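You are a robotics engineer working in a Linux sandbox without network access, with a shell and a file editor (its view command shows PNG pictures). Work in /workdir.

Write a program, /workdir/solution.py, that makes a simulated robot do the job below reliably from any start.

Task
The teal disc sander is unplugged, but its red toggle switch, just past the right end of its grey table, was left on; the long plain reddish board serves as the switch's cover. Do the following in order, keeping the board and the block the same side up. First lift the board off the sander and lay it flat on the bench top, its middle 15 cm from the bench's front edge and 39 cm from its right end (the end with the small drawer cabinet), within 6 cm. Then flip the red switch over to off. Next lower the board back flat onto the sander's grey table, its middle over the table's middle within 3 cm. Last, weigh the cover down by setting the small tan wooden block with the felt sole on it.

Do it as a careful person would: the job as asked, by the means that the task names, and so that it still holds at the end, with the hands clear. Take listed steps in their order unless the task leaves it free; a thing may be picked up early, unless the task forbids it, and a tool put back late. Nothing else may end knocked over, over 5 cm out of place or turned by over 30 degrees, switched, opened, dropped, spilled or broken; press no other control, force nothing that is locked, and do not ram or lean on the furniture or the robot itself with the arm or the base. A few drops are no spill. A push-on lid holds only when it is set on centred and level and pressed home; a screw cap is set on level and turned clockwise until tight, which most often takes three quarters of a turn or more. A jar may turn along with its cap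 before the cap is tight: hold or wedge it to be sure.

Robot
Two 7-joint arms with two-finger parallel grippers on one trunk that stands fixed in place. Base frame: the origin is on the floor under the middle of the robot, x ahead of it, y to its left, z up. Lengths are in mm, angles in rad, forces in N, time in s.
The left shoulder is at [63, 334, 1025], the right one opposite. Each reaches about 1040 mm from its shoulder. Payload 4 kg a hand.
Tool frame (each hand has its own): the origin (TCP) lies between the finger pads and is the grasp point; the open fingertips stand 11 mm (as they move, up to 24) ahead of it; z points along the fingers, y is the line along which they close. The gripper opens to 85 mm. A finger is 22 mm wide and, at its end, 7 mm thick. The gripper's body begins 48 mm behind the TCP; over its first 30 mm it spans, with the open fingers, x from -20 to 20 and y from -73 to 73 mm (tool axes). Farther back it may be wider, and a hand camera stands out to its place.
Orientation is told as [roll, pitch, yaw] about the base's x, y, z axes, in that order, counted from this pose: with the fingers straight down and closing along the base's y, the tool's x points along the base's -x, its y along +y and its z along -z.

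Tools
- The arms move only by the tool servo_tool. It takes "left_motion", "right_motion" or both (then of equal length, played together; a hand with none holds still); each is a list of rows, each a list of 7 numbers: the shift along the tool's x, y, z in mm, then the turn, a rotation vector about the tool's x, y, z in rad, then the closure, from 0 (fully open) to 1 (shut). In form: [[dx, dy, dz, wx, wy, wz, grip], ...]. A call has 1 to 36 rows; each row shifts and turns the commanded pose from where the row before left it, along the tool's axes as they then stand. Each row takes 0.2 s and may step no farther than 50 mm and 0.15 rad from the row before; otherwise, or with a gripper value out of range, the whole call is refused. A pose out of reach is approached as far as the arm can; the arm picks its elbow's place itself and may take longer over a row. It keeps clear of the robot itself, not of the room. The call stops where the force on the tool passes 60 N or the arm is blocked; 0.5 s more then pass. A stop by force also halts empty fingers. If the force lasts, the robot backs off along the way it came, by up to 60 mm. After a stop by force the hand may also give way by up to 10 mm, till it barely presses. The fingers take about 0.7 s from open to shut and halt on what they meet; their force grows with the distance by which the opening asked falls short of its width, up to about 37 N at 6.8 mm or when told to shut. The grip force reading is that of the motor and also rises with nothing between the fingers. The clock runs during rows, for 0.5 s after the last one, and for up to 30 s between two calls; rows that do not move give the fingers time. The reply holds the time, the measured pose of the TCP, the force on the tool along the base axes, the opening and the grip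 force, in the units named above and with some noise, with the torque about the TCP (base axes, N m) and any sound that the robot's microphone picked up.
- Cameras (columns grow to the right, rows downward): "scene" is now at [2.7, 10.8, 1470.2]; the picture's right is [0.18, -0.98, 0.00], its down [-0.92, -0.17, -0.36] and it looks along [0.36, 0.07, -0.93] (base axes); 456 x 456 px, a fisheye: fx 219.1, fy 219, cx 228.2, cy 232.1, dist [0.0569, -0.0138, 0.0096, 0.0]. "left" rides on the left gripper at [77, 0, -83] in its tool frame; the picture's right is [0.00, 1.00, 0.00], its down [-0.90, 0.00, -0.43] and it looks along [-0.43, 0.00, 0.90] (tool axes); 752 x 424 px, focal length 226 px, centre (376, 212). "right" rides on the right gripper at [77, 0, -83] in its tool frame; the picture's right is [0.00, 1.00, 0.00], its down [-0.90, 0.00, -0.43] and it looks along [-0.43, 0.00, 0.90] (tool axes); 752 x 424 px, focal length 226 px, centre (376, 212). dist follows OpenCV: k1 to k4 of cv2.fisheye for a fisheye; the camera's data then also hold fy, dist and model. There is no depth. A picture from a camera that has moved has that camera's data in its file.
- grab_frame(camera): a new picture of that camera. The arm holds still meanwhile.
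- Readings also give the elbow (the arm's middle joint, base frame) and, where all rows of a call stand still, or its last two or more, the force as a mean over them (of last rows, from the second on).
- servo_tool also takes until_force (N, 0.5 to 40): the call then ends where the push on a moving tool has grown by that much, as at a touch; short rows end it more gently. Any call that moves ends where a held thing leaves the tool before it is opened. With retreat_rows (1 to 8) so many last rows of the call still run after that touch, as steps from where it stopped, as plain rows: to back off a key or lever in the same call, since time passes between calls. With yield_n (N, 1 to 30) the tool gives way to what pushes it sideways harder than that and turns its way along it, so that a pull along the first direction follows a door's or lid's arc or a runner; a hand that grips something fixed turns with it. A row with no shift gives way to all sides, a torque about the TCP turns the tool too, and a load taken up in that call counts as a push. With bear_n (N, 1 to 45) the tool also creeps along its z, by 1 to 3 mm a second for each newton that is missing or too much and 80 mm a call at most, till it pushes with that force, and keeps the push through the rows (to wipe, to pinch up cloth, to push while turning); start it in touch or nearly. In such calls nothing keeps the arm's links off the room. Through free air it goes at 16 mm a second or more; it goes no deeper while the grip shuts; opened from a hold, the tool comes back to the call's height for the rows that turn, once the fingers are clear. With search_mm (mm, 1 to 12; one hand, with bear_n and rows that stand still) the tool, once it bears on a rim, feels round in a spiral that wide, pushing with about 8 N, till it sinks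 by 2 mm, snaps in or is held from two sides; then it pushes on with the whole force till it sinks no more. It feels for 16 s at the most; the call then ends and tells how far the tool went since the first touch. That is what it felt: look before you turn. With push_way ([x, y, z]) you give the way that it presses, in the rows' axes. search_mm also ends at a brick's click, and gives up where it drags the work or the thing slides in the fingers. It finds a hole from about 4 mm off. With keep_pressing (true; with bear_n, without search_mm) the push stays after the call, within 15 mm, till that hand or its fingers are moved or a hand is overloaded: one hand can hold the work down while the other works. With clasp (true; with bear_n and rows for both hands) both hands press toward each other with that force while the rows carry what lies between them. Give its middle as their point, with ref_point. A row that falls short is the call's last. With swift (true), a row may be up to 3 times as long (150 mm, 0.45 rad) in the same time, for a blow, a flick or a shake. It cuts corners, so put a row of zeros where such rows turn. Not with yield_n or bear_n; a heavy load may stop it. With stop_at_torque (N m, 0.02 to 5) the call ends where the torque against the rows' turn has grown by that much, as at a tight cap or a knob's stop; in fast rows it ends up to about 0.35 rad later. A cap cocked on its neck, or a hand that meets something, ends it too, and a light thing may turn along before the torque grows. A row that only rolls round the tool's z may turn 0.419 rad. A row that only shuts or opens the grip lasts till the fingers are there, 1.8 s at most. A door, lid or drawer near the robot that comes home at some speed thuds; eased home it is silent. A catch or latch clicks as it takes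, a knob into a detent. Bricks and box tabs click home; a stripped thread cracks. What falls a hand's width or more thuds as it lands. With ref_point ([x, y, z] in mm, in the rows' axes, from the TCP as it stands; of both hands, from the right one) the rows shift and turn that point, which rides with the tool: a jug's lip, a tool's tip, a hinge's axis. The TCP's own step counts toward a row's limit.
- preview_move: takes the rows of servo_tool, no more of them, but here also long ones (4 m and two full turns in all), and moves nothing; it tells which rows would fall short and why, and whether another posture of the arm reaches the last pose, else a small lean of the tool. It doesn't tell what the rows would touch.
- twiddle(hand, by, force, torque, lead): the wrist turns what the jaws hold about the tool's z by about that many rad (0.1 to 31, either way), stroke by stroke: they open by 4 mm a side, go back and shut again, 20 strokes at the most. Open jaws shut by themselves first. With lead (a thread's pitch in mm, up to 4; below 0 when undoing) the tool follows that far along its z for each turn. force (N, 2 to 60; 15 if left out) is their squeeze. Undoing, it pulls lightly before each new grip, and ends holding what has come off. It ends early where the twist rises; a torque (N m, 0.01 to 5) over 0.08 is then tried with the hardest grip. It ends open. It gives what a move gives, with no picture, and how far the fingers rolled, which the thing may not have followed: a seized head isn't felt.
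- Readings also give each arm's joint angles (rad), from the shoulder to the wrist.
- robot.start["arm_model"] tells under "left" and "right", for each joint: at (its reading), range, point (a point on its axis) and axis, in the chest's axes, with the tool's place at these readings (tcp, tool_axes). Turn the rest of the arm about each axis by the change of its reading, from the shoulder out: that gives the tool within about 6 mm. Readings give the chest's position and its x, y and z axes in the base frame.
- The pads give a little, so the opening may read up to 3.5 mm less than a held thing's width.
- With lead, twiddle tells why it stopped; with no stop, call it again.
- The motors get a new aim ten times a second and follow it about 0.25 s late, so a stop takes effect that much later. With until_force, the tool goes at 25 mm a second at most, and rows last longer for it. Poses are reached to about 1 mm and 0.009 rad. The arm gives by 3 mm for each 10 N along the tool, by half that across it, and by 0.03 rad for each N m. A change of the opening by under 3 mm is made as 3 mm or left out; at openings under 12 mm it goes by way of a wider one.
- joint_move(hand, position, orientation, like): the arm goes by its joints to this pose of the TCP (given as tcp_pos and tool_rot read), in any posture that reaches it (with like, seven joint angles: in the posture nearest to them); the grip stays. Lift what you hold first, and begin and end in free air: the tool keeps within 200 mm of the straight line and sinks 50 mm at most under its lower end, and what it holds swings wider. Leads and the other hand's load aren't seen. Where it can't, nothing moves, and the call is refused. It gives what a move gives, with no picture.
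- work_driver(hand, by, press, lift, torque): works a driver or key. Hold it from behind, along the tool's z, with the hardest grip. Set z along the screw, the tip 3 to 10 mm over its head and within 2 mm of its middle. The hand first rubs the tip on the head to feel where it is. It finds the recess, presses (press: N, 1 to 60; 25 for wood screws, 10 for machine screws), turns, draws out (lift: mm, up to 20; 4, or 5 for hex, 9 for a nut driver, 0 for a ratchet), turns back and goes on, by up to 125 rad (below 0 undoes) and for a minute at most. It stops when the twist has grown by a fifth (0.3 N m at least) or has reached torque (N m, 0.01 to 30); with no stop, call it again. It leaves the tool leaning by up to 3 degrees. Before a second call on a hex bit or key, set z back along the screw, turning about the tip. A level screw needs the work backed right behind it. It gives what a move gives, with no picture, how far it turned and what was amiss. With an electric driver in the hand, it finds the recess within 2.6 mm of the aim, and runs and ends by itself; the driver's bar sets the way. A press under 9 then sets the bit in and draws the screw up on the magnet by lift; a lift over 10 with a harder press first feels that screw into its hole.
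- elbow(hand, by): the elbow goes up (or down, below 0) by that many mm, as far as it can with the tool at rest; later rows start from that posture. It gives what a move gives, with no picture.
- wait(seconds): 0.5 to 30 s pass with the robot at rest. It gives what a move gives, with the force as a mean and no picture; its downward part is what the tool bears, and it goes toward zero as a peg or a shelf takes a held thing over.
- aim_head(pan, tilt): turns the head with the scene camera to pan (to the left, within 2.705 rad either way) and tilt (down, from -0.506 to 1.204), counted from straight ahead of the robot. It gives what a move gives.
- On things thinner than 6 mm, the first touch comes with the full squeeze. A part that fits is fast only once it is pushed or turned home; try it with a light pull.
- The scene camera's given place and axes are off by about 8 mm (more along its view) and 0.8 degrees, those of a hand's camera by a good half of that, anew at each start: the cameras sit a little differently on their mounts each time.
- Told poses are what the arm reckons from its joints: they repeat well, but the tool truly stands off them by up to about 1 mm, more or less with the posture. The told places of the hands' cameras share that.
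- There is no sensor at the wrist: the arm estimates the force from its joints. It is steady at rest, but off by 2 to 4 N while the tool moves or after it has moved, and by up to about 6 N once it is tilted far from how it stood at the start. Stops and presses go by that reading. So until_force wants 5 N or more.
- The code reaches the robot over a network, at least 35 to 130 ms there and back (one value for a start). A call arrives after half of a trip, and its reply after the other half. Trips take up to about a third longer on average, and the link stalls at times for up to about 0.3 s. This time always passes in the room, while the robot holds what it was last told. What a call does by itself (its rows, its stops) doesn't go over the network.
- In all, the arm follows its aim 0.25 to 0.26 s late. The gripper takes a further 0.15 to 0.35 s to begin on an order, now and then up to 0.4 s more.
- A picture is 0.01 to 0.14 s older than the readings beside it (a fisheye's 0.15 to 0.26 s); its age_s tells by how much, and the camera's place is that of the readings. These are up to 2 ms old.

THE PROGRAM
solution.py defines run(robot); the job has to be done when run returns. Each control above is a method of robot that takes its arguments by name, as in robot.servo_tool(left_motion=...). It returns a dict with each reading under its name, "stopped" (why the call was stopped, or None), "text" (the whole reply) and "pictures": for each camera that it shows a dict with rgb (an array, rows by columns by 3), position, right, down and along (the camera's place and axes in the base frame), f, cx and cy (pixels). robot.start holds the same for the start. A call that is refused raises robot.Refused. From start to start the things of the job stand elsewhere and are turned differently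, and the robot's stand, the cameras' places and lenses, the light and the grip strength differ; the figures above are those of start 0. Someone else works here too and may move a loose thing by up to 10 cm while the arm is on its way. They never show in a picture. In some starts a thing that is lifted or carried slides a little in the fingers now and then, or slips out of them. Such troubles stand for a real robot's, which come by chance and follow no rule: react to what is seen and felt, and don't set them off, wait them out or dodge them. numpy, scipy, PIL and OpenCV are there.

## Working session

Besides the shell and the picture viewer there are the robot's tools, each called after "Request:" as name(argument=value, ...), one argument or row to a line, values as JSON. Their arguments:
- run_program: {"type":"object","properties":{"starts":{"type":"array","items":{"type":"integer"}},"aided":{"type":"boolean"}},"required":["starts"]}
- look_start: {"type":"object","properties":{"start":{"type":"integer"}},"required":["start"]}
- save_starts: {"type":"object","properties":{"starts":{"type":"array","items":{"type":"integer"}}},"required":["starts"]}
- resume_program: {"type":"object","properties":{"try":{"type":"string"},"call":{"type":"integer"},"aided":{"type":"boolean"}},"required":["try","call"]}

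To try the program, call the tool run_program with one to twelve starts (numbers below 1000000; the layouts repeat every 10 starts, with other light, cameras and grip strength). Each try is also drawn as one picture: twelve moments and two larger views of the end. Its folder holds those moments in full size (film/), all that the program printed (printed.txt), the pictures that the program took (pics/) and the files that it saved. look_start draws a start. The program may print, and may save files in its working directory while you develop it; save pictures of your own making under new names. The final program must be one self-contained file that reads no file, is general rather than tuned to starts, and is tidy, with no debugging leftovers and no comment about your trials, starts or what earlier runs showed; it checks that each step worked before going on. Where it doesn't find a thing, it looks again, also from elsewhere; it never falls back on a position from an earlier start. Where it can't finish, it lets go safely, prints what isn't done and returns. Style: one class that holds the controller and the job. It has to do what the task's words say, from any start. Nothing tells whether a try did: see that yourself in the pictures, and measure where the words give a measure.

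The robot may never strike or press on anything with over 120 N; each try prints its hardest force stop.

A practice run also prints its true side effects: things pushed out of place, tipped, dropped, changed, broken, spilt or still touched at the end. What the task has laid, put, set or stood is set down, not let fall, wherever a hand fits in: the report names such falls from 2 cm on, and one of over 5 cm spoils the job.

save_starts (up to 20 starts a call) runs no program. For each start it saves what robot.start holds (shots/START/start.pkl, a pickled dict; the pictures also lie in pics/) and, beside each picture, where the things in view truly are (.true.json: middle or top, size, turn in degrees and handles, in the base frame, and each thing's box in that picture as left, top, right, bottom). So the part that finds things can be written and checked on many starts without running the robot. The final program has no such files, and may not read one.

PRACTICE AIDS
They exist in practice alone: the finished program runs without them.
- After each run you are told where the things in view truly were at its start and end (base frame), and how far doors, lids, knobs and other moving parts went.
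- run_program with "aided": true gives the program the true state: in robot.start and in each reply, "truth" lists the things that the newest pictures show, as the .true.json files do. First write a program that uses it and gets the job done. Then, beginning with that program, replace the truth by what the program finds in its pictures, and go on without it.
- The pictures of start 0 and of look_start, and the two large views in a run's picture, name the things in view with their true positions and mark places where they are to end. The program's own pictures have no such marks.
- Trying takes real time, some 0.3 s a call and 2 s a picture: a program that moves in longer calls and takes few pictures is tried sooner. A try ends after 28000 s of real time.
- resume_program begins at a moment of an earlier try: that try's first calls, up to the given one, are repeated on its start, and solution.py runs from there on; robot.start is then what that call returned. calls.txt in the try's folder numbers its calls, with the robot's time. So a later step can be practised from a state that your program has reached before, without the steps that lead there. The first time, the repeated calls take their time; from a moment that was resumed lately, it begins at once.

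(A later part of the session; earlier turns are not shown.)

View /workdir/a.png

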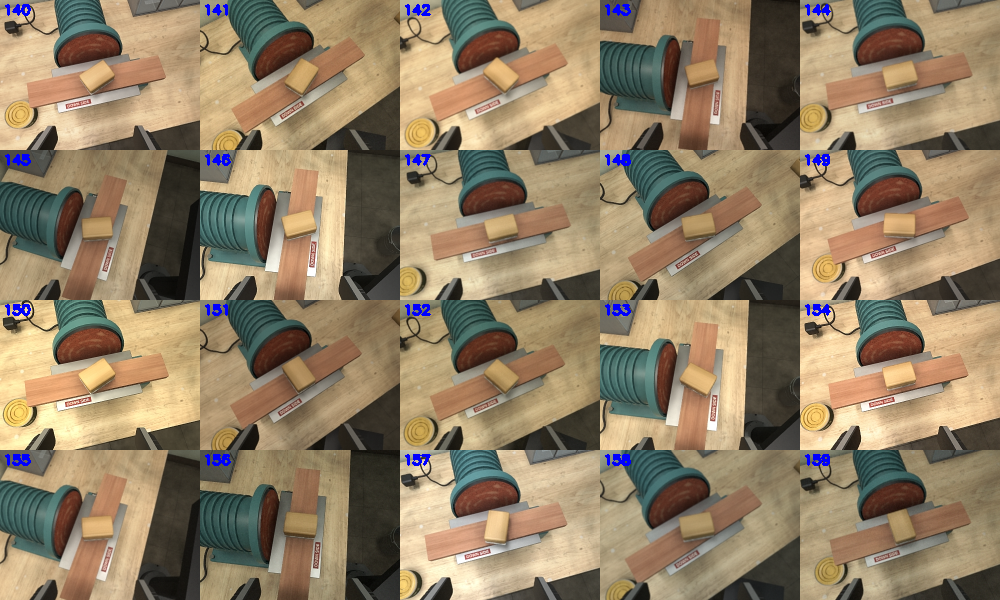

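View /workdir/b.png

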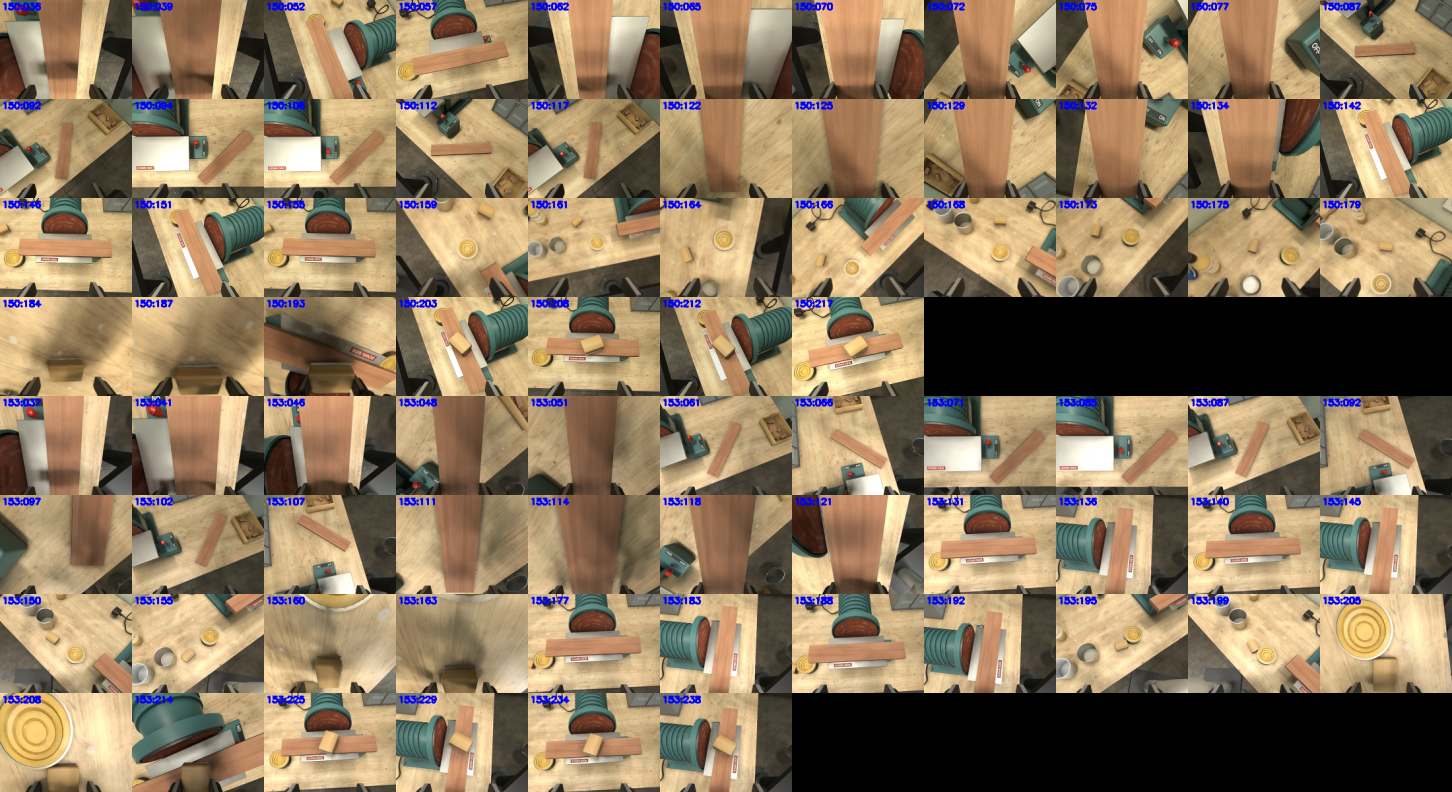

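```bash
cd /workdir && cmp solution.py src_v7.py && echo same && python3 -c "import ast;t=ast.parse(open('solution.py').read());print([ (type(n).__name__,getattr(n,'name','')) for n in t.body if isinstance(n,(ast.ClassDef,ast.FunctionDef))])" && grep -nE "open\(|truth|imwrite|\.save\(|pickle" solution.py; wc -l solution.py
```

```text
same
[('FunctionDef', 'turn'), ('FunctionDef', 'pose'), ('FunctionDef', 'nudge'), ('FunctionDef', 'moved'), ('FunctionDef', 'raised'), ('FunctionDef', 'backed'), ('FunctionDef', 'heading'), ('FunctionDef', 'tilt'), ('FunctionDef', 'tipped'), ('FunctionDef', 'turned_over'), ('FunctionDef', 'sliding'), ('FunctionDef', 'apart'), ('FunctionDef', 'within'), ('FunctionDef', 'along'), ('FunctionDef', 'box_edges'), ('FunctionDef', 'beside_box'), ('FunctionDef', 'tip_ahead'), ('FunctionDef', 'finger_parts'), ('FunctionDef', 'hand_points'), ('FunctionDef', 'aimed'), ('FunctionDef', 'disc'), ('FunctionDef', 'grown'), ('FunctionDef', 'pixels'), ('FunctionDef', 'paint'), ('FunctionDef', 'sample'), ('FunctionDef', 'behind'), ('FunctionDef', 'rays'), ('FunctionDef', 'on_plane'), ('FunctionDef', 'spots_of'), ('ClassDef', 'SanderJob'), ('FunctionDef', 'run')]
1328 solution.py
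```

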